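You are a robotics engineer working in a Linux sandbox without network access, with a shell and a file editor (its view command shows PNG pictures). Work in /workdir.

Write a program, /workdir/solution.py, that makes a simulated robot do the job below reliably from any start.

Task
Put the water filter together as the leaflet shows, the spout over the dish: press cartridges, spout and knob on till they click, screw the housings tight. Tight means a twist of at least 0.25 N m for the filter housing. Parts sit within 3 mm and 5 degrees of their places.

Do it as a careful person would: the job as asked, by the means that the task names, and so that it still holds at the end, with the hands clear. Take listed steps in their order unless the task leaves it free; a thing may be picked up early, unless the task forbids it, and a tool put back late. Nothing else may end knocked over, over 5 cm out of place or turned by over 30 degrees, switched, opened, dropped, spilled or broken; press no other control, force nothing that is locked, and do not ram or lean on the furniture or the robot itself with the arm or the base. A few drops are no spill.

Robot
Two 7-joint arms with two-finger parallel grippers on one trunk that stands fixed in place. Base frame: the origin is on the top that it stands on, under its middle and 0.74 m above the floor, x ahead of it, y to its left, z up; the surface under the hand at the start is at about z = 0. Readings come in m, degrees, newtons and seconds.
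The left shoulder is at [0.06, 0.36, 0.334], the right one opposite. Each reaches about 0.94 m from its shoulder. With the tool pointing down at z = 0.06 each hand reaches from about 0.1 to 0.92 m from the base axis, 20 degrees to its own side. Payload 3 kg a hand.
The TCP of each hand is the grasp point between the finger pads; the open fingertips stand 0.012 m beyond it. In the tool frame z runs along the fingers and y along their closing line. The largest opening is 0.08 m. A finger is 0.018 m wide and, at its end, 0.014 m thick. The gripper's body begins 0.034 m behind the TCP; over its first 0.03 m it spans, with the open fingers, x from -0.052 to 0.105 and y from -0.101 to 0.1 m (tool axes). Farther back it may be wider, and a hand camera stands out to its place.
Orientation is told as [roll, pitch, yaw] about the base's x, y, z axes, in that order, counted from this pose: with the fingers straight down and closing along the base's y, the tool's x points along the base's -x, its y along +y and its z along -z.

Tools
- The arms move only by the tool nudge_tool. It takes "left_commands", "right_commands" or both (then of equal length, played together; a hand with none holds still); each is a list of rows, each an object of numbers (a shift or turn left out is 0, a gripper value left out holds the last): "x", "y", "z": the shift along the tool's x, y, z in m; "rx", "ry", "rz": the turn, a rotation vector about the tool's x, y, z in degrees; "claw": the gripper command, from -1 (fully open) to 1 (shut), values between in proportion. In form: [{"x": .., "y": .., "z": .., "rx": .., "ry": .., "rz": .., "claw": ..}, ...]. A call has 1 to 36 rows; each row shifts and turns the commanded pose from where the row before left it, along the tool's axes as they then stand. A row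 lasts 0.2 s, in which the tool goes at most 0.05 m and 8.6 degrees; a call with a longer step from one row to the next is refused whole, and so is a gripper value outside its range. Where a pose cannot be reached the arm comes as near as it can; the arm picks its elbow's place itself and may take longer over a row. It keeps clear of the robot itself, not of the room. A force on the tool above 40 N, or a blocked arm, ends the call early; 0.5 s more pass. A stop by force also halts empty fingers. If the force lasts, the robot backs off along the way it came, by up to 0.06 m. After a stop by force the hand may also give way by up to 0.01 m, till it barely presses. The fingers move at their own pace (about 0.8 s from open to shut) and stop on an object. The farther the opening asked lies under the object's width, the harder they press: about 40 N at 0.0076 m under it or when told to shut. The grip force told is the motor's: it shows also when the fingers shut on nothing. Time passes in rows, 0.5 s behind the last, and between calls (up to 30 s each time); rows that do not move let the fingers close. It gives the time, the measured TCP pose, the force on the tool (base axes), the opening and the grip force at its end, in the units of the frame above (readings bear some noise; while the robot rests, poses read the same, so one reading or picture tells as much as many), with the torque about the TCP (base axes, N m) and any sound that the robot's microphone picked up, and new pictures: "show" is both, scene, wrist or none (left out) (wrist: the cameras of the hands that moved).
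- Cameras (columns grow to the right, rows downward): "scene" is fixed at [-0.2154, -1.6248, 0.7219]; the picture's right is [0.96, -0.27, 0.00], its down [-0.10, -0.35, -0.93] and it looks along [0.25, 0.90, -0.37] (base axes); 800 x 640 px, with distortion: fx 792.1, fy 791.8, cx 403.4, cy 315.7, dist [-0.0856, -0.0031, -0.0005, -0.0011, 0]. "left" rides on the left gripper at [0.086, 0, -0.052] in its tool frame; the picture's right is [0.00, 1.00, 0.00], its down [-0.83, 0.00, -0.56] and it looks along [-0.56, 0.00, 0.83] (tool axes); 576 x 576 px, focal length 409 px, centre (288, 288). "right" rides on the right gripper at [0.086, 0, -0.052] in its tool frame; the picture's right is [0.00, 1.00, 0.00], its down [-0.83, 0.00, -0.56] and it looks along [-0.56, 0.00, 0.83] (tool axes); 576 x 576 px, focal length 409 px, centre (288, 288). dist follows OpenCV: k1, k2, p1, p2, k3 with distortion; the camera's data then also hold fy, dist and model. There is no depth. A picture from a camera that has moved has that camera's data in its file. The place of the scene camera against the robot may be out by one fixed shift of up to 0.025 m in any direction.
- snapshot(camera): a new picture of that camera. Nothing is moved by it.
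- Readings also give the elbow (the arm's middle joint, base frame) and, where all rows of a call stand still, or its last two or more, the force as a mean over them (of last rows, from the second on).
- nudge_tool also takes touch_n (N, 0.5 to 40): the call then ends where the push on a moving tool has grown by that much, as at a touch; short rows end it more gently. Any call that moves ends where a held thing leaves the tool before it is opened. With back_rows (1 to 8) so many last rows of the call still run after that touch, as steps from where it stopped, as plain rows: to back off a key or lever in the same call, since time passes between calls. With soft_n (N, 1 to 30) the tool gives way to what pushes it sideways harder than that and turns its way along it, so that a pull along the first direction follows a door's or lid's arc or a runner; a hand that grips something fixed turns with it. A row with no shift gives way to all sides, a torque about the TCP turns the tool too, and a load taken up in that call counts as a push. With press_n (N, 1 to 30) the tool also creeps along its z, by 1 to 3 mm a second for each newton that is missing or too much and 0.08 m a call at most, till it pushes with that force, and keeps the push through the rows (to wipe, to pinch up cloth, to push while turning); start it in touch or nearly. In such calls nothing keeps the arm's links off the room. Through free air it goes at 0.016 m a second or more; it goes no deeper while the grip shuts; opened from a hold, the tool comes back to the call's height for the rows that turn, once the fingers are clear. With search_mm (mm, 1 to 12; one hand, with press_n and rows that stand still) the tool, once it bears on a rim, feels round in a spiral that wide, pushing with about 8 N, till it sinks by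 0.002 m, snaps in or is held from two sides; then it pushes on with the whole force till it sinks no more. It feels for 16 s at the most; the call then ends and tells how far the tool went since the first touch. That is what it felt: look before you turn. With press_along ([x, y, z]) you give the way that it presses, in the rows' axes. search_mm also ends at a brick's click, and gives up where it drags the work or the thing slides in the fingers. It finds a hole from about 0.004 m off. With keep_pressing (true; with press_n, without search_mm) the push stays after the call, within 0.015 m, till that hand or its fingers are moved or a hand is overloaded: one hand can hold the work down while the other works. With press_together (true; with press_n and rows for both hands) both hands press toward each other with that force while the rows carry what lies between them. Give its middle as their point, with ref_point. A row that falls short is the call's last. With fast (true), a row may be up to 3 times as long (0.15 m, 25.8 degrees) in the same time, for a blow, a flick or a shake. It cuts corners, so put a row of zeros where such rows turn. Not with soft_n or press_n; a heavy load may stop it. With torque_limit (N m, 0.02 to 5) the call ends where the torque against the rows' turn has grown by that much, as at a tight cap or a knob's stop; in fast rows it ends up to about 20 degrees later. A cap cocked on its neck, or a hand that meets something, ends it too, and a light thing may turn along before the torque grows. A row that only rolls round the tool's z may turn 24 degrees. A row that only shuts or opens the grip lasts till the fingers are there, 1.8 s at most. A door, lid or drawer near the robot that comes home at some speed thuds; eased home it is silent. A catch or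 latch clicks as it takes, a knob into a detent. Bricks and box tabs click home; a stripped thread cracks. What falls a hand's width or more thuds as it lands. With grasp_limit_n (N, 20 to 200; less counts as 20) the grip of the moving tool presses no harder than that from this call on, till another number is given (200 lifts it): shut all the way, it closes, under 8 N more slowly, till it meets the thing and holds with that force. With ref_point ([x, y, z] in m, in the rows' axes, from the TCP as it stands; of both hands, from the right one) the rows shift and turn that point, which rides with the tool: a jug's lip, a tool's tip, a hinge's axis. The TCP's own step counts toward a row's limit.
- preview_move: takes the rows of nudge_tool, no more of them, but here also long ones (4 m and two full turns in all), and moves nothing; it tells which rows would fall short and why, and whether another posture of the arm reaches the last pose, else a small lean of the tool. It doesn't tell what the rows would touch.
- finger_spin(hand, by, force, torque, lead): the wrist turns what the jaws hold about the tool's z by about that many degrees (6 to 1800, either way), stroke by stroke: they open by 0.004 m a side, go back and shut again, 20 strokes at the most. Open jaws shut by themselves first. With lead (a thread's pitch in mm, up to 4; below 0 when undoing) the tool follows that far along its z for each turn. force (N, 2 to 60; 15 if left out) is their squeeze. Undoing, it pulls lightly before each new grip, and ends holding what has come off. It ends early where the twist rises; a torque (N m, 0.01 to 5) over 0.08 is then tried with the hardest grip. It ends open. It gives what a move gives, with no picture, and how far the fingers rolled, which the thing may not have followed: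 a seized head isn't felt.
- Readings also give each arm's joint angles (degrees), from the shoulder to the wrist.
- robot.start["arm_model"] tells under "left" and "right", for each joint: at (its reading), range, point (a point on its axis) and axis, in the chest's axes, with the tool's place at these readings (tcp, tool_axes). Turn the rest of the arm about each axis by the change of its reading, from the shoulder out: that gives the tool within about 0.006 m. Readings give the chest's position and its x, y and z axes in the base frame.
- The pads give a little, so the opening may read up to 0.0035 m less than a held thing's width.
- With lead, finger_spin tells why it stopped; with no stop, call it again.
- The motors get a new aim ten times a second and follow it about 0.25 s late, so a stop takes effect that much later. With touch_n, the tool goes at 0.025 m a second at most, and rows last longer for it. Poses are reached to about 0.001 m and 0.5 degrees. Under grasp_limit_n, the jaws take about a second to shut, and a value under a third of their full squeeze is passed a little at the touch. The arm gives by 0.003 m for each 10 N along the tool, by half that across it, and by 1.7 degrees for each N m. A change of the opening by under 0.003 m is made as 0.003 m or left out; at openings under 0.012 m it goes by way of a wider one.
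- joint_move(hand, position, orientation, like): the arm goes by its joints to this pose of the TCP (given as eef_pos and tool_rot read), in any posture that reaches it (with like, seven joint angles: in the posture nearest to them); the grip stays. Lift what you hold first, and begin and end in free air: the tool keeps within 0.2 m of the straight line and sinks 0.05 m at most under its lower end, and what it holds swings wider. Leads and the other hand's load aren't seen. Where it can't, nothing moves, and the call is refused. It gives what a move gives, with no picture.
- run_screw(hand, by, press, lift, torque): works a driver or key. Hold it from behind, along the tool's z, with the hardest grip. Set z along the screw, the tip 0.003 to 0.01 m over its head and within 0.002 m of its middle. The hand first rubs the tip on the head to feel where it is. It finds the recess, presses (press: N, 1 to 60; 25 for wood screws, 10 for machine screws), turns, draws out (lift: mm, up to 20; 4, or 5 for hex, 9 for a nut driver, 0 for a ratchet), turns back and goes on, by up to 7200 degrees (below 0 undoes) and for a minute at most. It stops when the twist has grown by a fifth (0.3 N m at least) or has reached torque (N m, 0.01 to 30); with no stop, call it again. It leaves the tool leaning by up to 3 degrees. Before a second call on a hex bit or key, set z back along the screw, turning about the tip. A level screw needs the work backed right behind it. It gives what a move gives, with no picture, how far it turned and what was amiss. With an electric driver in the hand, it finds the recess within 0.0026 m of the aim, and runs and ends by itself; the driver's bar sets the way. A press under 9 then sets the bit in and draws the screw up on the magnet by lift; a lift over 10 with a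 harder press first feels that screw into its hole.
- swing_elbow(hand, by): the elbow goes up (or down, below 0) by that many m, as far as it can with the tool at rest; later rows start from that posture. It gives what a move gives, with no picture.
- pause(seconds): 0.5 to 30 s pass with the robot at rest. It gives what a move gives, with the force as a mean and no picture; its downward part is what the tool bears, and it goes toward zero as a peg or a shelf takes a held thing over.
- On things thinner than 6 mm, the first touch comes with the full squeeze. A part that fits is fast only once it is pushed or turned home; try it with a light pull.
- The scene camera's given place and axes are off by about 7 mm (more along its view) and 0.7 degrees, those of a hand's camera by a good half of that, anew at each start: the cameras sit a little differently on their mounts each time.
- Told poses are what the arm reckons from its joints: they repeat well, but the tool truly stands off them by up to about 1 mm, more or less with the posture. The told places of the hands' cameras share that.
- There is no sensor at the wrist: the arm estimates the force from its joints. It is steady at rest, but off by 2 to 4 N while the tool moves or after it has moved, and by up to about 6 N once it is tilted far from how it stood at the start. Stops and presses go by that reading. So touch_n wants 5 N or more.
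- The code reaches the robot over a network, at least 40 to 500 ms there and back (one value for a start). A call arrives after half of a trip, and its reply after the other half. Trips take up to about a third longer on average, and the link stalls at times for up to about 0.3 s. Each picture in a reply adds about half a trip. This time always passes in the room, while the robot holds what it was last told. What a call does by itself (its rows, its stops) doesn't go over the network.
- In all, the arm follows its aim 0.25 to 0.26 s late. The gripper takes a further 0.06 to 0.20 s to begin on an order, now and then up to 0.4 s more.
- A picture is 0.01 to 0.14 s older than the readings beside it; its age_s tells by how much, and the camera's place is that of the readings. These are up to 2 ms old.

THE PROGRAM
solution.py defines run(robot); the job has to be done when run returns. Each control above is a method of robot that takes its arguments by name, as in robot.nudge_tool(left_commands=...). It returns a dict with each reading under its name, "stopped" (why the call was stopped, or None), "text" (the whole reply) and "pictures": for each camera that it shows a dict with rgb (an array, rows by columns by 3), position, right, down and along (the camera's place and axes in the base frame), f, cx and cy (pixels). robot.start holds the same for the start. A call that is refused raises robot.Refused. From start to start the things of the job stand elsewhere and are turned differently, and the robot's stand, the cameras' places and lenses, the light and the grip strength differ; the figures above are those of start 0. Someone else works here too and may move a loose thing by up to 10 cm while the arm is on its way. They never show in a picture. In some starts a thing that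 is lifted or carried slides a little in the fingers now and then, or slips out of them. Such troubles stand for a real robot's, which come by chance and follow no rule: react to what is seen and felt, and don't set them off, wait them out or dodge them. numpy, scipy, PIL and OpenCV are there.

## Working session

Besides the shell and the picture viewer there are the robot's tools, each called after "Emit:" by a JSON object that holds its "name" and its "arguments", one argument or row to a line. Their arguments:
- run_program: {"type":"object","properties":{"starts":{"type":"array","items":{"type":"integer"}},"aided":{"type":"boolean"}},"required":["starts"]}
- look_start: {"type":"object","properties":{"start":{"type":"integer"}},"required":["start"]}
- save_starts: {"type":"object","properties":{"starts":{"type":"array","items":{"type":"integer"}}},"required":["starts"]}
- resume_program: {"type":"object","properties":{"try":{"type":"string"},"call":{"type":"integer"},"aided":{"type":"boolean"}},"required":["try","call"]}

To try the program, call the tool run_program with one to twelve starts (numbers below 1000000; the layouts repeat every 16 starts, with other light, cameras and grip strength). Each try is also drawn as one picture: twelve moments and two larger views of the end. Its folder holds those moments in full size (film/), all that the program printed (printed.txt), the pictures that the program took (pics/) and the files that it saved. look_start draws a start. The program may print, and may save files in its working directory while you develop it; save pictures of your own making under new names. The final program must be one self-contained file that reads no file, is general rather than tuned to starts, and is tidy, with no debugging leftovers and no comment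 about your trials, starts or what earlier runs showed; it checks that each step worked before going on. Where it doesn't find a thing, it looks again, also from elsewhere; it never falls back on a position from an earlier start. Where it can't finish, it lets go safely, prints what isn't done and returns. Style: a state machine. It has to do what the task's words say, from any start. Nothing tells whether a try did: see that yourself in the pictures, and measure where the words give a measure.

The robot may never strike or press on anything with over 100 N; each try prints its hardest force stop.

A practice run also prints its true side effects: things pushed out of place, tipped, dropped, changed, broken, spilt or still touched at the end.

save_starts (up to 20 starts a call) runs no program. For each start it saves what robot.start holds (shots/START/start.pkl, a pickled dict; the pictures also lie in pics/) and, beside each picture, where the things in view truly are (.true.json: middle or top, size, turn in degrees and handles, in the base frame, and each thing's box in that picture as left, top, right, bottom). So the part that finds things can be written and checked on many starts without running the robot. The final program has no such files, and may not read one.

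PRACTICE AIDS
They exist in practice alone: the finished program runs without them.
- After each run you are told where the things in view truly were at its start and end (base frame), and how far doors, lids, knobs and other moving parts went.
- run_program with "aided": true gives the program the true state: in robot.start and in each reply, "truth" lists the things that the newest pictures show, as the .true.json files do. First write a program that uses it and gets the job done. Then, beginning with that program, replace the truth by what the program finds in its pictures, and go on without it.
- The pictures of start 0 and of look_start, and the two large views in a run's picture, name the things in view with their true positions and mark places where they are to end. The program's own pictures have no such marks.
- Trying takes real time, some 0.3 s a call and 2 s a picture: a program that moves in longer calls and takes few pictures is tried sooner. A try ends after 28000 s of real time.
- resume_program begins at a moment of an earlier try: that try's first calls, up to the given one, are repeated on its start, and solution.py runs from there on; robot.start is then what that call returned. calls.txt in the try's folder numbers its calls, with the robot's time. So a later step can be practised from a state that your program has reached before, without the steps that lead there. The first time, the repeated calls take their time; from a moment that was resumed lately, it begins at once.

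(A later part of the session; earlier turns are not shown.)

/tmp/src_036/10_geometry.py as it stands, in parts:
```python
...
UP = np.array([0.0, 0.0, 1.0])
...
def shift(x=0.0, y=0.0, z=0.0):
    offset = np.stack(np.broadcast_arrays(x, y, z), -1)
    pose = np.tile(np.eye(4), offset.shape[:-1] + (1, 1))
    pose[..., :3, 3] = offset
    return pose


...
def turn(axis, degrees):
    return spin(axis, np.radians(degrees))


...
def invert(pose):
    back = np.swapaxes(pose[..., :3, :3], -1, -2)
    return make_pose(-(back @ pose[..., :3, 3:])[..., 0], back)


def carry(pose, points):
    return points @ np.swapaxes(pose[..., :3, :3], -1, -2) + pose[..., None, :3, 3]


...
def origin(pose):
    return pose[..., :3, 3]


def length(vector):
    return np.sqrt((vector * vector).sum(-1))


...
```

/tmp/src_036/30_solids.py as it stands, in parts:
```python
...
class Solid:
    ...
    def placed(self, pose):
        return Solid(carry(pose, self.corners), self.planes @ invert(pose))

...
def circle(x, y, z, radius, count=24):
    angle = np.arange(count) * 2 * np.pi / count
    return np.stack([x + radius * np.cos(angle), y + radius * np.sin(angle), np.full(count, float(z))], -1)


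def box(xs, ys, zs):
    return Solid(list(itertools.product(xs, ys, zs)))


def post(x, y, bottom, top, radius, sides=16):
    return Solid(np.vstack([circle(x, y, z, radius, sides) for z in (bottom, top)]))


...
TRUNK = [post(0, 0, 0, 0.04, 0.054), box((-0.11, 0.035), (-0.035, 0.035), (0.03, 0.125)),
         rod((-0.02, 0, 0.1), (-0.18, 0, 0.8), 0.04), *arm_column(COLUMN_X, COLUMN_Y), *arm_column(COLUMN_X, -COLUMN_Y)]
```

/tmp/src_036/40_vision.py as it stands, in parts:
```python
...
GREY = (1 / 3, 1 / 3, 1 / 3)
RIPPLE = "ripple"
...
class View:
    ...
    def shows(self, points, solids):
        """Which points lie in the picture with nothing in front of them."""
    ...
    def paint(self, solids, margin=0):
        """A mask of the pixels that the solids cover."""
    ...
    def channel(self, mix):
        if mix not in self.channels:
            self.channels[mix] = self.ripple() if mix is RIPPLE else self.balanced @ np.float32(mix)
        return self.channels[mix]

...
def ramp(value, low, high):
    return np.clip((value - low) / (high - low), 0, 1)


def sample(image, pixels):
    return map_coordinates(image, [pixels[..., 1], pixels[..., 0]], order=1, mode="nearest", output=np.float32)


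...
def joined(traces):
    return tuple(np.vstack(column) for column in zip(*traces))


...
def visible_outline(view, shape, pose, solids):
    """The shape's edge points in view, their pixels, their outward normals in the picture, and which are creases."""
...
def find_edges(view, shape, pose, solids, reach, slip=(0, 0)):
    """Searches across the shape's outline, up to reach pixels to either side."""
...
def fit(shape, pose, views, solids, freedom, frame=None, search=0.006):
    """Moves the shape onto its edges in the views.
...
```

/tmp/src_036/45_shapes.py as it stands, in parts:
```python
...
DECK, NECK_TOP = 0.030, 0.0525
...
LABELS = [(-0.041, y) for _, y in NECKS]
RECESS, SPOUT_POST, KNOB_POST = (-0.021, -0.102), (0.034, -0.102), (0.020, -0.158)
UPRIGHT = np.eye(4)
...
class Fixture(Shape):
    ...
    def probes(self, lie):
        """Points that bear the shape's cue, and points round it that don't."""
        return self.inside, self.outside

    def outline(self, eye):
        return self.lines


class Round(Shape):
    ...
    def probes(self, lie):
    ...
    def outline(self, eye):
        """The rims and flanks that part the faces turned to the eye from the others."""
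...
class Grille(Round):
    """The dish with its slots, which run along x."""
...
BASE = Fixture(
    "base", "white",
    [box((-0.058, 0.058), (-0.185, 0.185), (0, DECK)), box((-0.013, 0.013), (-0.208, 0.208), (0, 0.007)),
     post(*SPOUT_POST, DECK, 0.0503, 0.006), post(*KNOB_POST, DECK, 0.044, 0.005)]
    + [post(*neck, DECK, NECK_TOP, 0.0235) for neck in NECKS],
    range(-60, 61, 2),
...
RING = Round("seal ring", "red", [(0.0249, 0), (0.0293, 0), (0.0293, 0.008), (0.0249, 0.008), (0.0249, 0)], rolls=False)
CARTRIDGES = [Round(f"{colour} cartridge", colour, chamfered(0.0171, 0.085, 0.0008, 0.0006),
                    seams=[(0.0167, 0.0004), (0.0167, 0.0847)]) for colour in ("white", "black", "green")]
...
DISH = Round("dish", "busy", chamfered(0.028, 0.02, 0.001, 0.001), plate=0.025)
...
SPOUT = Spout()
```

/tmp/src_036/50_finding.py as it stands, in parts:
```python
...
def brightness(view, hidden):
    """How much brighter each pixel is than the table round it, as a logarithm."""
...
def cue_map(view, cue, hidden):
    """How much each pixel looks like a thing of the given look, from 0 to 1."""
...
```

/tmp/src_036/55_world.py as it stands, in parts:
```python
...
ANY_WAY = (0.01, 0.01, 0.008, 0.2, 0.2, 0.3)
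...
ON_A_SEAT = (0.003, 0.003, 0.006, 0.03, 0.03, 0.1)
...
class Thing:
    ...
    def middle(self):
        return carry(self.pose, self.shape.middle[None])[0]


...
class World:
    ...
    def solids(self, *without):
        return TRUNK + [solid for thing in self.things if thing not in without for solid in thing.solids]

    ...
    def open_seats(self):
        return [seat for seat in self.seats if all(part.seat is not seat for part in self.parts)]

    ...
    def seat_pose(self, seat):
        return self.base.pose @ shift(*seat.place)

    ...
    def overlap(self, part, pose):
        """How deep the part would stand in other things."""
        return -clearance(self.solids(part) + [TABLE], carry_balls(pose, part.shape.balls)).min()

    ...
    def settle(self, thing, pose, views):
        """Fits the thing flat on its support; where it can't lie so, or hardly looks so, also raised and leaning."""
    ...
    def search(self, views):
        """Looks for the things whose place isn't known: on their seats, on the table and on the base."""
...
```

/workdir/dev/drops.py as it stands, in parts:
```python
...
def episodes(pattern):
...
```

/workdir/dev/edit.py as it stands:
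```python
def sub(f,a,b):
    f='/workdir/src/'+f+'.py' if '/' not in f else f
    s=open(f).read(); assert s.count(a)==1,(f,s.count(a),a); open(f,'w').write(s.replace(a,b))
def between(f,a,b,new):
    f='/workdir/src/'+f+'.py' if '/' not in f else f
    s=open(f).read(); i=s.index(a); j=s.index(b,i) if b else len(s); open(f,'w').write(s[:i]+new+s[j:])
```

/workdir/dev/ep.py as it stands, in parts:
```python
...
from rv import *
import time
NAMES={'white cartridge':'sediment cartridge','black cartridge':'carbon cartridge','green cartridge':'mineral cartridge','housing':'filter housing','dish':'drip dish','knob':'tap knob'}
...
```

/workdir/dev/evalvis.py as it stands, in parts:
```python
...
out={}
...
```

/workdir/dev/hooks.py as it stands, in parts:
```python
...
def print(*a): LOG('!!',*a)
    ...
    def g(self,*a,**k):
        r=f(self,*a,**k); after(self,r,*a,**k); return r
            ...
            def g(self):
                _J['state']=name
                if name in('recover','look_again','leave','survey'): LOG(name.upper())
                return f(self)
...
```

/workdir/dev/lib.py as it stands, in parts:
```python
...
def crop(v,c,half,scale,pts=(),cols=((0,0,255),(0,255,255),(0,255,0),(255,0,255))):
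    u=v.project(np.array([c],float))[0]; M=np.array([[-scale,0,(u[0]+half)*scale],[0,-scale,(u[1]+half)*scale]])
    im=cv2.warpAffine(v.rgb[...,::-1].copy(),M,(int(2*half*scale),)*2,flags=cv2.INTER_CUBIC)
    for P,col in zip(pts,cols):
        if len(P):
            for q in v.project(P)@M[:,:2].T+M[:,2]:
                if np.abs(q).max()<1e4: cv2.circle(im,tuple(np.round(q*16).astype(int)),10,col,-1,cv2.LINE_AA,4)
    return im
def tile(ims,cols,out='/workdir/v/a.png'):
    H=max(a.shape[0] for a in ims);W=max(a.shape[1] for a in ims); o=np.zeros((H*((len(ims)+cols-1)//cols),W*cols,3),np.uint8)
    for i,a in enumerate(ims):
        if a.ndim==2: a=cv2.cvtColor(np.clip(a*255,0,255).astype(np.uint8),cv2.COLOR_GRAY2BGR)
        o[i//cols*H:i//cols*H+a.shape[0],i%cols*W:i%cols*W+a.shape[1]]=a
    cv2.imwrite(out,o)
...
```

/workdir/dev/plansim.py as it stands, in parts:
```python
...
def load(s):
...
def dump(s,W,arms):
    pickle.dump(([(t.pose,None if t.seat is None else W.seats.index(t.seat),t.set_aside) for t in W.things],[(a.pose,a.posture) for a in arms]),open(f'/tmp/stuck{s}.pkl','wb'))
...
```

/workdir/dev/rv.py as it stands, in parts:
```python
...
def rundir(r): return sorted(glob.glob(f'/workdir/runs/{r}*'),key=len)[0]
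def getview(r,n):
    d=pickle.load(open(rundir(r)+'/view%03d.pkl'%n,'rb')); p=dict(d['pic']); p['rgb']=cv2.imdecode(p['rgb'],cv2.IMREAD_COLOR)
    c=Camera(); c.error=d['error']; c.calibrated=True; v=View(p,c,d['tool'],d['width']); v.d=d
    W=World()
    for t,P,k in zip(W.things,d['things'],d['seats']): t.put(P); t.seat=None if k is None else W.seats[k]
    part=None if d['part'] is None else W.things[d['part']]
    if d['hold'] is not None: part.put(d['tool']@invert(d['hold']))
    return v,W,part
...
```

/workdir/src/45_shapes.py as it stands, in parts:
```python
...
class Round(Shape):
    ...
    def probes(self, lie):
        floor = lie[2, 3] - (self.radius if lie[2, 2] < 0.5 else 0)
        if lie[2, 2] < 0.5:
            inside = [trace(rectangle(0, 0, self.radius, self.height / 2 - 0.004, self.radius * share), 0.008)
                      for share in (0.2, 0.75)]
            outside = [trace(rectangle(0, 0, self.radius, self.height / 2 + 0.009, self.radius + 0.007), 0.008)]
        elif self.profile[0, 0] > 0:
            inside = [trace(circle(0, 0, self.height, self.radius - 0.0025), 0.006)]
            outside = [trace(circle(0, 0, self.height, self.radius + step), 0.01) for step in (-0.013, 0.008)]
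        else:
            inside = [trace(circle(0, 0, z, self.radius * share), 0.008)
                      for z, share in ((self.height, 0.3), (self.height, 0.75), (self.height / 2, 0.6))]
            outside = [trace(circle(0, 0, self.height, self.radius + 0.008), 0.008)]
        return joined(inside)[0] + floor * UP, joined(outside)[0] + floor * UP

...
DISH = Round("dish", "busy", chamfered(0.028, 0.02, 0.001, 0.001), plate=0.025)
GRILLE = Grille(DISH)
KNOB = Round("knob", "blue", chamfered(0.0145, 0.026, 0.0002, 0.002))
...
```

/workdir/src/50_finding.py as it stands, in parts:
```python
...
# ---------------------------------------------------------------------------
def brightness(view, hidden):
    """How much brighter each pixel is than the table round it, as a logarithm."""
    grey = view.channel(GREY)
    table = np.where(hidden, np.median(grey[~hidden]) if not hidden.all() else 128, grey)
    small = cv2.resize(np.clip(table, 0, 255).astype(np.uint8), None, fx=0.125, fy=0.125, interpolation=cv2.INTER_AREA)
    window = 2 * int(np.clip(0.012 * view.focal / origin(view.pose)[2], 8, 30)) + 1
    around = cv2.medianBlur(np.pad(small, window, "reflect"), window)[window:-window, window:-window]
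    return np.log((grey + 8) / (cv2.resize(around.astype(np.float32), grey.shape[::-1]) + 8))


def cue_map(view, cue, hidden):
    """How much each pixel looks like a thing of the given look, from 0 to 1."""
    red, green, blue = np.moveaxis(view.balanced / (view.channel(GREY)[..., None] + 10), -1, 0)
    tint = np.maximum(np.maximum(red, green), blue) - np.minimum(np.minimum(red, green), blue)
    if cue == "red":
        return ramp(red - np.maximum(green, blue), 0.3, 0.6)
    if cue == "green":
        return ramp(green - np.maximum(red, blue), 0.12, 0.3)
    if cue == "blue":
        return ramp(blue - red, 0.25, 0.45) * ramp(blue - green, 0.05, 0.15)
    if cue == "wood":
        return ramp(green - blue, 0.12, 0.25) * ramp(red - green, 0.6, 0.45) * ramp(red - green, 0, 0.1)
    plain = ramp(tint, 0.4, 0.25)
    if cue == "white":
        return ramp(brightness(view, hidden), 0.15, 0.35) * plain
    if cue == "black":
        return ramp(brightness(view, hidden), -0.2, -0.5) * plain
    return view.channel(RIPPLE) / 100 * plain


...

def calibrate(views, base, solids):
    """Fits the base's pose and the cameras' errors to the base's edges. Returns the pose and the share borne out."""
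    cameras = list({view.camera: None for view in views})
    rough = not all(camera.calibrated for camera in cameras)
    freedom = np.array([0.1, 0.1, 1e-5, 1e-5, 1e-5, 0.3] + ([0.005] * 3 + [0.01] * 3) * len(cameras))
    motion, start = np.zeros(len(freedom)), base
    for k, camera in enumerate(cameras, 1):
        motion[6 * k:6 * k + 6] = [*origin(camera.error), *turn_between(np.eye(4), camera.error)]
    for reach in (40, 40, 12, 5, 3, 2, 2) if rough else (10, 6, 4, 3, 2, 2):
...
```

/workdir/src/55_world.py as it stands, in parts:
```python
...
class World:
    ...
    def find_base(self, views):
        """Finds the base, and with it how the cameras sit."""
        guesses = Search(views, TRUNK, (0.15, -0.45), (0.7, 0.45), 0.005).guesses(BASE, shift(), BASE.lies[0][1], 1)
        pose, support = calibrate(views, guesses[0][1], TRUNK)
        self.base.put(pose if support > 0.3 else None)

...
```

```bash
cd /workdir && cat dev/evalvis.py; python3 - <<'P'
import sys; sys.path.insert(0,'dev')
from edit import *
between('50_finding','def cue_map','def calibrate','''def cue_map(view, cue, ground):
    """How much each pixel looks like a thing of the given look, from 0 to 1."""
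    red, green, blue = np.moveaxis(view.balanced / (view.channel(GREY)[..., None] + 10), -1, 0)
    tint = np.maximum(np.maximum(red, green), blue) - np.minimum(np.minimum(red, green), blue)
    if cue == "red":
        return ramp(red - np.maximum(green, blue), 0.3, 0.6)
    if cue == "green":
        return ramp(green - np.maximum(red, blue), 0.12, 0.3)
    if cue == "blue":
        return ramp(blue - red, 0.25, 0.45) * ramp(blue - green, 0.05, 0.15)
    if cue == "wood":
        return ramp(green - blue, 0.12, 0.25) * ramp(red - green, 0.6, 0.45) * ramp(red - green, 0, 0.1)
    plain = ramp(tint, 0.4, 0.25)
    if cue == "white":
        bright = ramp(brightness(view, ground != BARE_TABLE), 0.15, 0.35)
        return np.where(ground == BARE_DECK, ramp(red - blue, 0.02, 0.05), bright) * plain
    if cue == "black":
        return ramp(brightness(view, ground != BARE_TABLE), -0.2, -0.5) * plain
    return view.channel(RIPPLE) / 100 * plain


def ground_map(view, solids, base):
    """What each pixel would show with nothing there but the known solids."""
    ground = np.where(view.paint(solids, 3), KNOWN, BARE_TABLE).astype(np.uint8)
    if base is not None:
        marks = [mark.placed(base) for mark in DECK_MARKS] + [solid for solid in solids if solid.high[2] > DECK + 0.001]
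        ground[view.paint([DECK_TOP.placed(base)]) > view.paint(marks, 3)] = BARE_DECK
    ground[view.finger_mask > 0] = KNOWN
    return ground


class Search:
    """Looks for a shape in the pixels that the known solids leave bare."""

    def __init__(self, shape, views, solids, base=None, cell=0.003):
        self.shape, self.views, self.cell = shape, views, cell
        self.grounds = [ground_map(view, solids, base) for view in views]
        self.cues = [cue_map(view, shape.cue, ground).astype(np.float32) for view, ground in zip(views, self.grounds)]
        self.border, self.layers = int(0.36 / cell), {}

    def layer(self, region, height):
        """A map of the level plane at that height: how well the views agree that the shape's look is there."""
        if (region, height) not in self.layers:
            left, right, near, far = region
            size = math.ceil((far - near) / self.cell), math.ceil((right - left) / self.cell)
            plane = np.array([[0, self.cell, left], [self.cell, 0, near], [0, 0, height], [0, 0, 1]])
            total = 0
            for view, cue, ground in zip(self.views, self.cues, self.grounds):
                lens = np.array([[view.focal, 0, view.centre[0]], [0, view.focal, view.centre[1]], [0, 0, 1]])
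                warp, bare = lens @ invert(view.pose)[:3] @ plane, ground <= (BARE_DECK if height > DECK else BARE_TABLE)
                pair = cv2.warpPerspective(np.dstack([cue * bare, bare]), warp, size,
                                           flags=cv2.INTER_LINEAR | cv2.WARP_INVERSE_MAP)
                rows, columns = np.indices(pair.shape[:2])
                depth = warp[2, 0] * columns + warp[2, 1] * rows + warp[2, 2]
                total = total + pair * (depth > 0.03)[..., None]
            self.layers[region, height] = np.pad(total[..., 0] / (total[..., 1] + 0.1), self.border)
        return self.layers[region, height]

    def guesses(self, region, lie, headings, count, bed=UPRIGHT):
        """The best places in the region (x from, to, y from, to) for the shape lying this way, as (score, pose).

        The bed is the pose of the plane that it lies on.
        """
        inside, outside = self.shape.probes(lie)
        weights = np.repeat(np.float32([1 / len(inside), -1 / len(outside)]), [len(inside), len(outside)])
        points = carry(bed, np.vstack([inside, outside]))
        layers = [self.layer(region, round(z / 0.008) * 0.008) for z in points[:, 2]]
        best = np.full(np.array(layers[0].shape) - 2 * self.border, -1, np.float32)
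        best_heading = np.zeros_like(best)
        for heading in headings:
            score = np.zeros_like(best)
            cells = np.round(carry(turn(2, heading), points)[:, :2] / self.cell).astype(int) + self.border
            for layer, (i, j), weight in zip(layers, cells, weights):
                score += weight * layer[i:i + best.shape[0], j:j + best.shape[1]]
            best_heading[score > best] = heading
            best = np.maximum(best, score)
        found = []
        for _ in range(count):
            i, j = np.unravel_index(best.argmax(), best.shape)
            place = shift(region[0] + i * self.cell, region[2] + j * self.cell)
            found.append((float(best[i, j]), place @ turn(2, best_heading[i, j]) @ bed @ lie))
            cv2.circle(best, (int(j), int(i)), int(0.025 / self.cell), -1, -1)
        return found

    def likeness(self, pose, solids):
        """How well the shape's outline parts its look from the rest, and how far it runs along edges, on bare ground.

        Both are shares of the outline in view; where that is less than a whole outline, they count for less.
        """
        contrast = borne = total = 0
        for view, cue, ground in zip(self.views, self.cues, self.grounds):
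            _, pixels, normals, creased = visible_outline(view, self.shape, pose, solids)
            scale = view.focal / length(origin(pose) - origin(view.pose))
            edges = find_edges(view, self.shape, pose, solids, max(2.0, 1.5 * self.shape.tolerance * scale))
            bare = ~creased & (sample(ground, pixels) <= BARE_DECK)
            step = 0.004 * scale * normals
            contrast += (sample(cue, pixels - 0.6 * step) - sample(cue, pixels + 1.5 * step))[bare].sum()
            borne += (edges.found * (np.abs(edges.offsets) < max(1.2, self.shape.tolerance * scale)))[bare].sum()
            total += bare.sum()
        whole = len(self.shape.outline(np.array([0.2, 0.2, 0.3]))[0])
        return contrast / (total + whole / 2), borne / (total + whole / 2), total / whole


''')
sub('50_finding','def brightness(view, hidden):','BARE_TABLE, BARE_DECK, KNOWN = range(3)\n\n\ndef brightness(view, hidden):')
sub('45_shapes','''        floor = lie[2, 3] - (self.radius if lie[2, 2] < 0.5 else 0)
        if lie[2, 2] < 0.5:''','''        if lie is self.lying:''')
sub('45_shapes','''        elif self.profile[0, 0] > 0:''','''        elif lie is self.flipped or self.profile[0, 0] > 0:''')
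sub('45_shapes','return joined(inside)[0] + floor * UP, joined(outside)[0] + floor * UP','return joined(inside)[0], joined(outside)[0]')
sub('45_shapes','''GRILLE = Grille(DISH)''','''DISH.lies.append((DISH.flipped, [0]))  # Of its plain underside, only the rim stands out.
GRILLE = Grille(DISH)''')
sub('45_shapes','''RULES = ''','''DECK_TOP = box((-0.054, 0.054), (-0.181, 0.181), (DECK - 0.001, DECK))
DECK_MARKS = [post(*RECESS, 0.022, DECK, 0.031)] + [
    box((x - 0.011, x + 0.011), (y - 0.026, y + 0.026), (DECK - 0.001, DECK)) for x, y in LABELS]
RULES = ''')
sub('55_world','''        guesses = Search(views, TRUNK, (0.15, -0.45), (0.7, 0.45), 0.005).guesses(BASE, shift(), BASE.lies[0][1], 1)''',
'''        guesses = Search(BASE, views, TRUNK, cell=0.005).guesses((0.15, 0.7, -0.45, 0.45), *BASE.lies[0], 1)''')
P
cat > dev/cands.py <<'P'
# collects candidates with their features for every episode
import sys; sys.path.insert(0,'/workdir/dev')
from ep import *
def cands(W,thing,views):
    shape=thing.shape; x,y,_=origin(W.base.pose); sol=W.solids()
    hiding=[s for s in sol if s.high[2]>0.012] if shape is SPOUT else sol
    S=Search(shape,views,hiding,W.base.pose); out=[]
    table=(x-0.45,x+0.36,y-0.5,y+0.62); near=(x-0.15,x+0.15,y-0.28,y+0.28)
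    t=time.time()
    G=[g for lie,h in shape.lies for g in S.guesses(table,lie,h,3) if W.overlap(thing,g[1])<0.014]; G.sort(key=lambda g:-g[0])
    for sc,p in G[:4]:
        if sc>max(0.3,G[0][0]-0.2): out.append(('table',sc,*W.settle(thing,p,views)))
    t1=time.time()
    beds=[shift(z=h)@turn(1,p) for h in (0.015,0.03,0.045) for p in (0,-15,15,-30,30)]
    G=[g for lie,h in shape.lies for bed in beds for g in S.guesses(near,lie,h[::1+(shape is SPOUT)],1,bed) if W.overlap(thing,g[1])<0.012]; G.sort(key=lambda g:-g[0])
    t2=time.time()
    for sc,p in G[:8]:
        if sc>0.25:
            p,s=W.fit(thing,p,views,ANY_WAY,0.009); out.append(('bed',sc,*W.fit(thing,p,views,ANY_WAY)))
    for seat in W.open_seats():
        if seat.shape is shape and shape is not RING:
            leans=[UPRIGHT]+[turn(2,h)@turn(1,l) for l,n in((5,60),(13,30)) for h in range(0,360,n)] if shape in CARTRIDGES else turn(2,np.arange(0,360,15)) if shape is SPOUT else [UPRIGHT]
            for L in leans:
                st=W.seat_pose(seat)@shift(z=0.7*seat.entered)@L
                if any(v.shows(carry(st,shape.balls[:,:3]),[]).all() for v in views): out.append(('seat',0,*W.fit(thing,st,views,ANY_WAY if shape in CARTRIDGES else ON_A_SEAT)))
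    return [(k,sc,p,s,W.overlap(thing,p),*S.likeness(p,sol)) for k,sc,p,s in out],(t1-t,t2-t1,time.time()-t2)
if __name__=='__main__':
    E=pickle.load(open('/workdir/dev/episodes.pkl','rb')); W0=World(); k,m=map(int,sys.argv[1].split('/')); flt=sys.argv[2] if len(sys.argv)>2 else ''
    E=[e for e in E if re.search(flt,e[0]+':%d '%e[2][0]+' '.join(W0.things[i].shape.name for i in e[1]))]; R=[]
    for r,miss,ns in E[k::m]:
        V=[getview(r,n) for n in ns]; W=V[0][1]; views=[v[0] for v in V]; th=W.things[miss[0]]; name=NAMES.get(th.shape.name,th.shape.name)
        T={}
        for n in range(ns[0],ns[-1]+20):
            try: D=pickle.load(open(rundir(r)+'/view%03d.pkl'%n,'rb'))
            except Exception: break
            if D['state'] not in('look_again','survey','approach','choose'): break
            for x in D['truth'] or []:
                if x['name']==name and all(length(np.array(x['centre'])-o.middle)>0.012 for o in W.things if o.shape is th.shape and o.pose is not None): T.setdefault(tuple(x['centre']),x)
            if T: break
        T=list(T.values()); C,dt=cands(W,th,views)
        seen=sum(v.shows(np.array([x['centre']]),[])[0] for v in views for x in T[:1])
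        R.append((r,ns[0],th.shape.name,T,seen,C,dt))
    pickle.dump(R,open(f'/tmp/cands{k}.pkl','wb'))
P
sed -i 's/^import time$/import time,re/' dev/ep.py
cat > dev/cands.sh <<'P'
cd /workdir; (OMP_NUM_THREADS=1 python3 dev/cands.py 0/2 "$1" & OMP_NUM_THREADS=1 python3 dev/cands.py 1/2 "$1"; wait)
P
time bash dev/cands.sh "start105:(191|236|310|60|118|131) |start96:(155|59) |start97:55|start109:142|start110:56|start80:41|start91:96|start99:5"
cat > dev/cshow.py <<'P'
import sys; sys.path.insert(0,'/workdir/dev')
from ep import *
R=sorted(pickle.load(open('/tmp/cands0.pkl','rb'))+pickle.load(open('/tmp/cands1.pkl','rb')),key=lambda r:r[:2]); SH={t.shape.name:t.shape for t in World().things}
def err(name,T,p):
    if not T: return 999,0
    m=carry(p,SH[name].middle[None])[0]; x=min(T,key=lambda x:length(np.array(x['centre'])-m)); tilt=math.degrees(math.acos(np.clip(p[2,2],-1,1)))
    dt=abs(tilt-x.get('tilt',0)); return 1000*length(np.array(x['centre'])-m),dt if name=='spout' else min(dt,abs(180-tilt-x.get('tilt',0)))
if __name__=='__main__':
  for r,n,name,T,seen,C,dt in R:
    print(r,n,name,[(x['centre'],x.get('tilt')) for x in T],'seen',seen,np.round(dt))
    for c in sorted(C,key=lambda c:-c[5]-c[6])[:4]: print('    %5s cue %.2f sup %.2f ov %2.0f con %.2f edge %.2f n %.1f   err %.0f %.0f'%(c[0],c[1],c[3],1000*c[4],*c[5:],*err(name,T,c[2])))
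P
python3 dev/cshow.py
```

```text
import sys; sys.path.insert(0,'/workdir/dev')
from lib import *
import time,pickle
NAME={'housing':'filter housing','white cartridge':'sediment cartridge','black cartridge':'carbon cartridge','green cartridge':'mineral cartridge','dish':'drip dish','knob':'tap knob'}
out={}
for s in map(int,sys.argv[1:]):
    views,B,truth,start,shots=calibrated(s)
    t0=time.time(); W=World(); W.base.put(B); W.search(views); t1=time.time()
    line_=[]
    for th in W.things[1:]:
        n=th.shape.name
        if th.pose is None: line_.append(f'{n} LOST'); continue
        pose,sup=W.settle(th,th.pose,views); th.put(pose)
        T=[t for t in truth if t['name']==NAME.get(n,n)]
        e=min((th.middle-np.array(t['centre']) for t in T),key=length)*1000
        ev=W.orient(th,views) if th in W.parts else 1
        line_.append(f"{n[:2]} {length(e[:2]):.1f}"+(f"/{e[2]:.0f}" if abs(e[2])>0.9 else '')+f" {sup*100:.0f}"+(f' e{ev:.1f}' if ev!=1 else ''))
    line_=[l for l in line_ if not (l.startswith('se ') and float(l.split()[1].split('/')[0])<2.5 and '/' not in l)]
    print(s,'%.0fs'%(t1-t0),'|'.join(line_),flush=True)
    pickle.dump([th.pose for th in W.things],open(f'/workdir/dev/world{s}.pkl','wb'))
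035_start80 41 spout [([0.421, -0.254, 0.028], 77)] seen 3 [9. 1. 2.]
      bed cue 0.73 sup 0.65 ov -0 con 0.68 edge 0.56 n 2.6   err 1 2
      bed cue 0.82 sup 0.66 ov -0 con 0.68 edge 0.56 n 2.6   err 1 2
      bed cue 0.77 sup 0.64 ov -0 con 0.68 edge 0.55 n 2.6   err 1 2
      bed cue 0.69 sup 0.63 ov -0 con 0.68 edge 0.54 n 2.6   err 1 2
035_start91 96 spout [([0.219, -0.09, 0.01], 94)] seen 3 [2. 1. 1.]
    table cue 0.88 sup 0.37 ov  2 con 0.66 edge 0.32 n 3.0   err 3 0
      bed cue 0.29 sup 0.21 ov -14 con 0.14 edge 0.16 n 1.7   err 93 92
      bed cue 0.34 sup 0.19 ov -9 con 0.12 edge 0.15 n 1.9   err 93 78
      bed cue 0.32 sup 0.17 ov -18 con 0.13 edge 0.13 n 1.8   err 120 79
036_start105 60 black cartridge [([0.235, 0.235, 0.017], 90)] seen 0 [3. 0. 2.]
      bed cue 0.43 sup 0.14 ov 10 con 0.08 edge 0.01 n 1.2   err 392 25
      bed cue 0.42 sup 0.08 ov 10 con 0.08 edge 0.01 n 1.3   err 393 23
      bed cue 0.42 sup 0.15 ov 10 con 0.08 edge 0.01 n 1.3   err 397 25
      bed cue 0.41 sup 0.10 ov  9 con 0.07 edge 0.01 n 1.3   err 396 17
036_start105 118 green cartridge [([0.311, -0.122, 0.031], 112)] seen 3 [0. 0. 1.]
      bed cue 0.94 sup 0.90 ov -1 con 0.84 edge 0.84 n 2.7   err 0 2
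      bed cue 0.88 sup 0.89 ov -1 con 0.84 edge 0.83 n 2.6   err 0 1
      bed cue 0.90 sup 0.89 ov -1 con 0.84 edge 0.83 n 2.6   err 0 1
      bed cue 0.93 sup 0.89 ov -1 con 0.84 edge 0.83 n 2.6   err 0 1
036_start105 131 green cartridge [([0.242, 0.008, 0.017], 90)] seen 3 [2. 0. 1.]
      bed cue 0.27 sup 0.07 ov 12 con 0.19 edge 0.07 n 1.5   err 74 77
      bed cue 0.28 sup 0.07 ov 10 con 0.12 edge 0.06 n 1.2   err 68 72
      bed cue 0.28 sup 0.07 ov 10 con 0.12 edge 0.05 n 1.3   err 67 71
      bed cue 0.37 sup 0.10 ov -4 con 0.11 edge 0.05 n 1.4   err 81 69
036_start105 191 dish [] seen 0 [4. 0. 2.]
      bed cue 0.40 sup 0.58 ov  8 con 0.53 edge 0.54 n 3.2   err 999 0
    table cue 0.43 sup 0.57 ov  0 con 0.55 edge 0.49 n 3.4   err 999 0
      bed cue 0.41 sup 0.56 ov  8 con 0.54 edge 0.49 n 3.4   err 999 0
      bed cue 0.43 sup 0.52 ov 13 con 0.50 edge 0.49 n 3.4   err 999 0
036_start105 236 dish [([0.328, -0.275, 0.01], 180)] seen 3 [5. 0. 2.]
      bed cue 0.45 sup 0.64 ov  6 con 0.53 edge 0.60 n 3.2   err 4 6
      bed cue 0.45 sup 0.71 ov  5 con 0.52 edge 0.57 n 3.0   err 4 5
      bed cue 0.46 sup 0.60 ov 12 con 0.48 edge 0.55 n 3.2   err 1 41
    table cue 0.51 sup 0.67 ov -0 con 0.54 edge 0.23 n 3.1   err 2 4
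036_start105 310 dish [([0.328, -0.275, 0.01], 180)] seen 0 [1. 0. 0.]
    table cue 0.87 sup 0.75 ov  0 con 0.16 edge 0.32 n 2.5   err 307 90
      bed cue 0.66 sup 0.43 ov -22 con 0.02 edge 0.29 n 1.0   err 90 67
    table cue 0.72 sup 0.67 ov  0 con 0.15 edge 0.16 n 2.5   err 299 90
      bed cue 0.66 sup 0.42 ov -18 con 0.01 edge 0.28 n 1.0   err 72 70
036_start109 142 spout [([0.344, -0.015, 0.105], 0)] seen 3 [6. 1. 3.]
      bed cue 0.60 sup 0.59 ov  2 con 0.54 edge 0.50 n 1.6   err 1 0
      bed cue 0.68 sup 0.41 ov -8 con 0.34 edge 0.24 n 1.1   err 29 16
      bed cue 0.61 sup 0.33 ov  6 con 0.29 edge 0.25 n 0.9   err 48 2
      bed cue 0.66 sup 0.38 ov -3 con 0.33 edge 0.20 n 1.2   err 16 15
036_start110 56 black cartridge [([0.421, -0.016, 0.085], 4)] seen 3 [4. 0. 2.]
     seat cue 0.00 sup 0.29 ov 11 con -0.00 edge 0.12 n 0.4   err 4 15
     seat cue 0.00 sup 0.33 ov 12 con 0.02 edge 0.08 n 0.3   err 5 12
     seat cue 0.00 sup 0.23 ov 13 con 0.00 edge 0.08 n 0.3   err 6 7
     seat cue 0.00 sup 0.22 ov  9 con 0.00 edge 0.07 n 0.3   err 2 13
036_start96 59 white cartridge [([0.365, 0.021, 0.085], 4)] seen 3 [0. 0. 2.]
     seat cue 0.00 sup 0.80 ov 10 con 0.34 edge 0.32 n 0.3   err 1 0
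     seat cue 0.00 sup 0.85 ov 10 con 0.31 edge 0.32 n 0.3   err 1 1
      bed cue 0.53 sup 0.57 ov  9 con 0.31 edge 0.32 n 0.3   err 2 0
      bed cue 0.47 sup 0.61 ov  9 con 0.26 edge 0.17 n 0.3   err 7 2
036_start96 155 spout [([0.384, -0.035, 0.037], 55)] seen 3 [6. 1. 1.]
      bed cue 0.61 sup 0.39 ov -10 con 0.39 edge 0.30 n 1.3   err 81 29
      bed cue 0.63 sup 0.36 ov -17 con 0.27 edge 0.25 n 1.3   err 89 51
      bed cue 0.61 sup 0.27 ov -19 con 0.30 edge 0.21 n 1.3   err 73 52
    table cue 0.63 sup 0.27 ov  0 con 0.30 edge 0.18 n 1.6   err 60 55
036_start97 55 black cartridge [([0.428, 0.089, 0.084], 15)] seen 3 [3. 0. 2.]
     seat cue 0.00 sup 0.76 ov 10 con 0.22 edge 0.55 n 0.7   err 0 0
      bed cue 0.30 sup 0.51 ov  9 con 0.07 edge 0.40 n 1.0   err 16 6
      bed cue 0.30 sup 0.26 ov 16 con 0.12 edge 0.19 n 0.8   err 14 11
      bed cue 0.32 sup 0.23 ov  5 con 0.06 edge 0.20 n 1.5   err 19 2
036_start99 51 black cartridge [([0.142, 0.505, 0.017], 90)] seen 0 [2. 0. 0.]
      bed cue 0.27 sup 0.12 ov -12 con 0.11 edge 0.04 n 0.8   err 466 82
      bed cue 0.28 sup 0.04 ov 14 con 0.06 edge 0.02 n 0.5   err 535 16
      bed cue 0.28 sup 0.03 ov  8 con 0.02 edge 0.00 n 0.5   err 537 28
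      bed cue 0.28 sup 0.25 ov  4 con 0.01 edge 0.01 n 0.4   err 536 14
036_start99 54 black cartridge [([0.142, 0.505, 0.017], 90)] seen 0 [4. 0. 2.]
    table cue 0.51 sup 0.30 ov 10 con 0.18 edge 0.12 n 0.7   err 709 88
      bed cue 0.63 sup 0.35 ov  3 con 0.12 edge 0.04 n 0.7   err 736 8
    table cue 0.44 sup 0.36 ov  0 con 0.13 edge 0.03 n 0.7   err 734 8
      bed cue 0.64 sup 0.40 ov  0 con 0.11 edge 0.05 n 0.6   err 736 1
036_start99 59 black cartridge [([0.142, 0.505, 0.017], 90)] seen 0 [0. 0. 1.]
     seat cue 0.00 sup 0.27 ov 13 con 0.00 edge 0.08 n 0.2   err 583 76
      bed cue 0.32 sup 0.18 ov  4 con 0.05 edge 0.02 n 0.8   err 745 12
     seat cue 0.00 sup 0.34 ov 12 con 0.00 edge 0.06 n 0.2   err 593 76
     seat cue 0.00 sup 0.24 ov 14 con 0.00 edge 0.06 n 0.2   err 588 75
real	0m52.441s
user	1m23.391s
sys	0m0.834s
```

```bash
cd /workdir; diff -rq src keep/src_036; cat > dev/cv.py <<'P'
# cv.py run:view ... : best candidate of cands.sh drawn, with cue and ground
import sys; sys.path.insert(0,'/workdir/dev')
from cshow import *
E=pickle.load(open('/workdir/dev/episodes.pkl','rb')); ims=[]
for a in sys.argv[1:]:
    r,n=a.split(':'); e=[e for e in E if e[0]==r and e[2][0]==int(n)][0]; row=[x for x in R if x[0]==r and x[1]==int(n)][0]
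    V=[getview(r,k) for k in e[2]]; W=V[0][1]; views=[v[0] for v in V]; shape=SH[row[2]]; S=Search(shape,views,W.solids(),W.base.pose)
    best=max(row[5],key=lambda c:c[5]+c[6]); c=np.array(row[3][0]['centre']) if row[3] else carry(best[2],shape.middle[None])[0]
    top=[];bot=[]
    for v,cue,g in zip(views,S.cues,S.grounds):
        top.append(crop(v,c,95,1.6,[visible_outline(v,shape,best[2],W.solids())[0]],[(0,255,255)]))
        keep=v.rgb; v.rgb=np.dstack([cue*255,cue*255*(g<2),np.where(g==1,110,0)+cue*145*(g<2)]).astype(np.uint8); bot.append(crop(v,c,95,1.6)); v.rgb=keep
    ims+=top+bot
tile(ims,6)
P
python3 dev/cv.py 036_start110:56 036_start96:155 036_start105:131 036_start105:236
```

```text
Files src/45_shapes.py and keep/src_036/45_shapes.py differ
Files src/50_finding.py and keep/src_036/50_finding.py differ
Files src/55_world.py and keep/src_036/55_world.py differ
```

View /workdir/v/a.png

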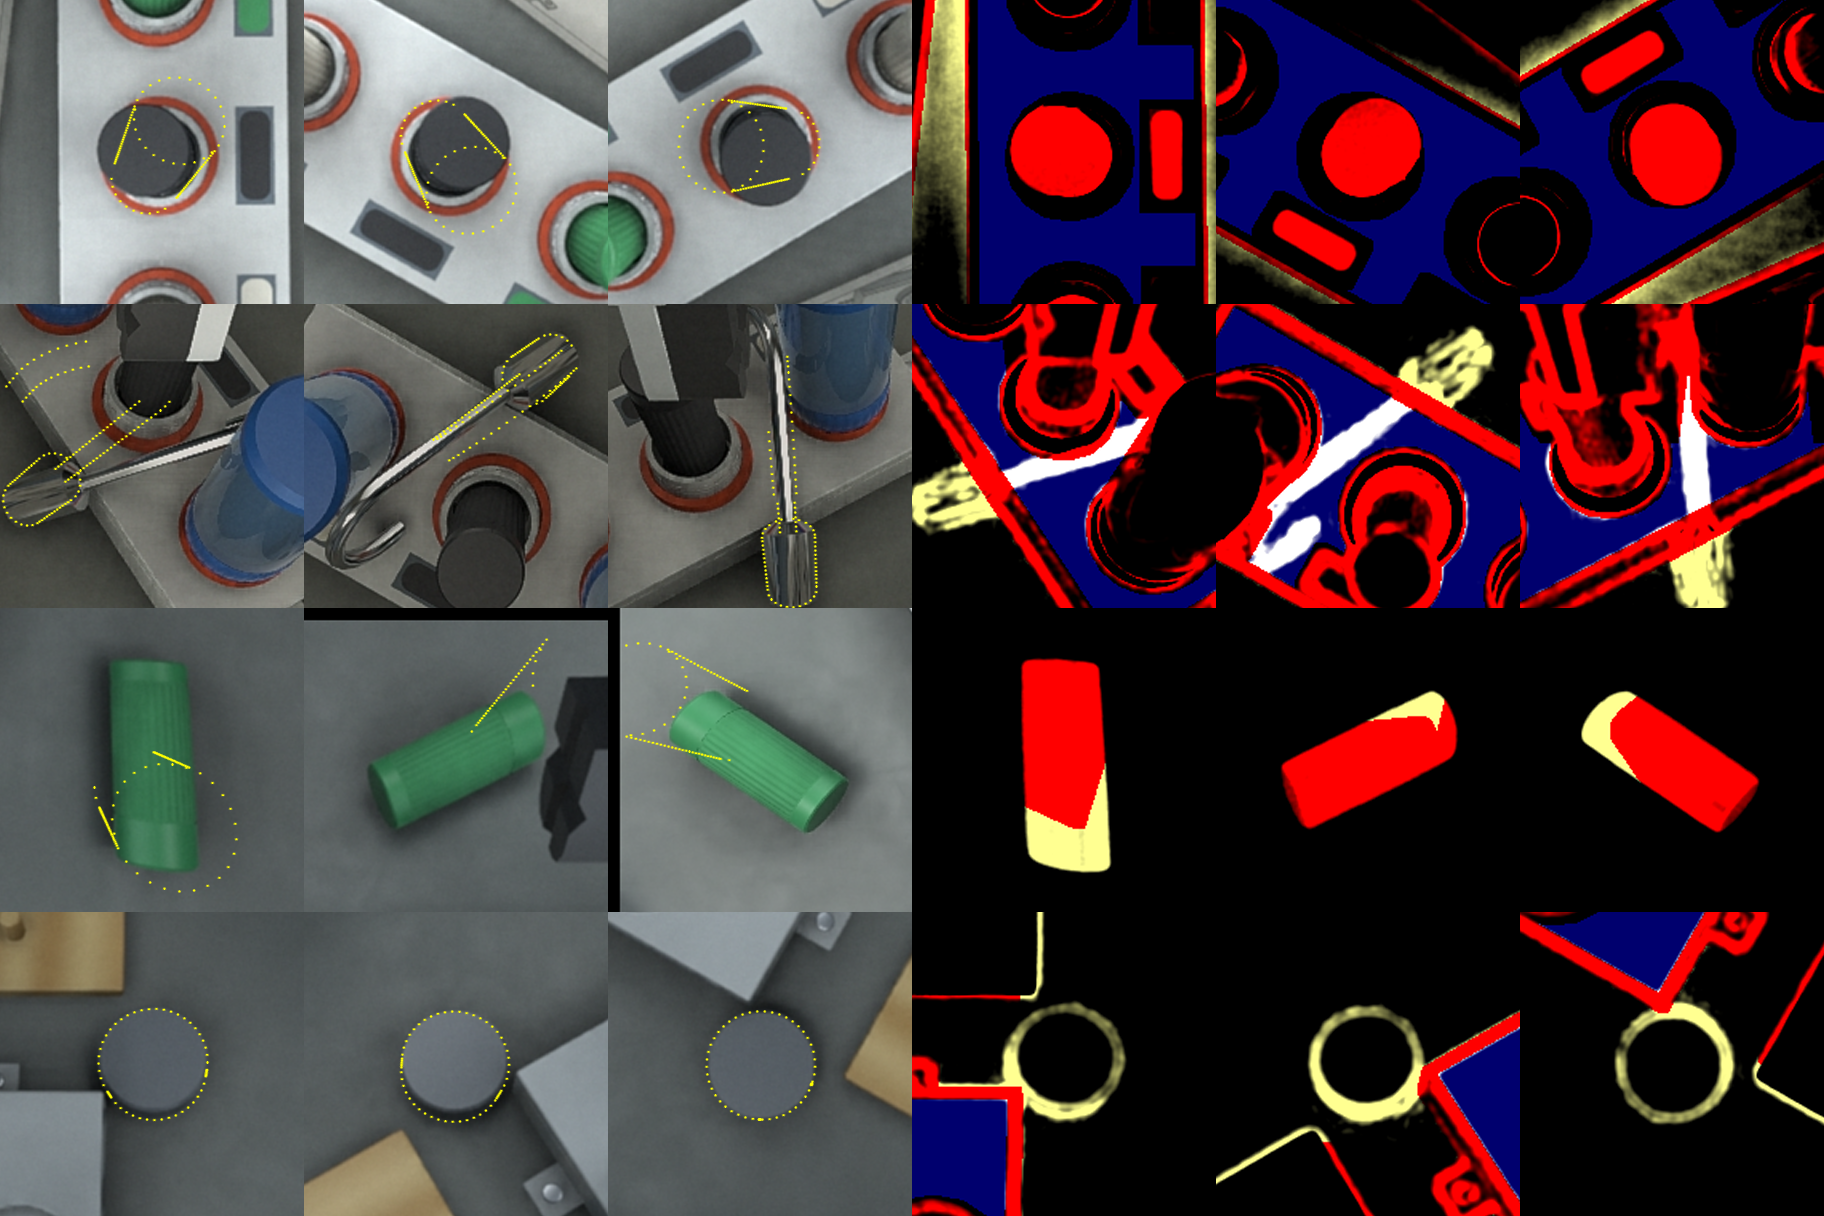

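```bash
cd /workdir && python3 - <<'P'
import sys; sys.path.insert(0,'dev')
from ep import *
V=[getview('036_start110',n) for n in (56,57,58)]; W=V[0][1]; views=[v[0] for v in V]; th=[t for t in W.parts if t.pose is None][0]
print([origin(v.pose).round(3) for v in views], [s.shape.name for s in W.open_seats()][:2],[s.place for s in W.open_seats()][:1])
seat=[s for s in W.open_seats() if s.shape is th.shape][0]
for l,h in ((0,0),(4,0),(4,-30),(5,-60),(5,60)):
  for fr in (ANY_WAY,ON_A_SEAT,(0.003,0.003,0.004,0.1,0.1,0.1)):
    st=W.seat_pose(seat)@shift(z=0.012)@turn(2,h)@turn(1,l); p,s=W.fit(th,st,views,fr); print(l,h,carry(p,th.shape.middle[None])[0].round(4),p[:3,2].round(2),'%.2f'%s)
P
```

```text
[array([ 0.421, -0.014,  0.362]), array([ 0.417, -0.013,  0.363]), array([ 0.417, -0.016,  0.363])] ['black cartridge', 'housing'] [(0.008, 0.055, 0.03)]
0 0 [ 0.4199 -0.0146  0.0809] [ 0.01 -0.01  1.  ] 0.43
0 0 [ 0.4202 -0.0149  0.0816] [ 0.01 -0.    1.  ] 0.46
0 0 [ 0.4191 -0.0145  0.0835] [ 0.04 -0.01  1.  ] 0.41
4 0 [ 0.4187 -0.0143  0.0955] [ 0.1  -0.02  1.  ] 0.79
4 0 [ 0.4187 -0.0144  0.0955] [ 0.09 -0.02  1.  ] 0.79
4 0 [ 0.4184 -0.0143  0.0919] [ 0.1  -0.02  0.99] 0.75
4 -30 [ 0.4188 -0.0144  0.0964] [ 0.09 -0.04  1.  ] 0.79
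4 -30 [ 0.4188 -0.0144  0.096 ] [ 0.09 -0.04  1.  ] 0.80
4 -30 [ 0.4184 -0.0142  0.0916] [ 0.1  -0.04  0.99] 0.76
5 -60 [ 0.4189 -0.0146  0.0997] [ 0.06 -0.06  1.  ] 0.81
5 -60 [ 0.4187 -0.0144  0.0971] [ 0.06 -0.06  1.  ] 0.79
5 -60 [ 0.4184 -0.0141  0.0919] [ 0.07 -0.06  1.  ] 0.77
5 60 [ 0.4181 -0.014   0.0874] [0.08 0.07 0.99] 0.42
5 60 [ 0.4181 -0.0135  0.086 ] [0.07 0.06 1.  ] 0.43
5 60 [ 0.4183 -0.0126  0.0851] [0.08 0.03 1.  ] 0.41
```

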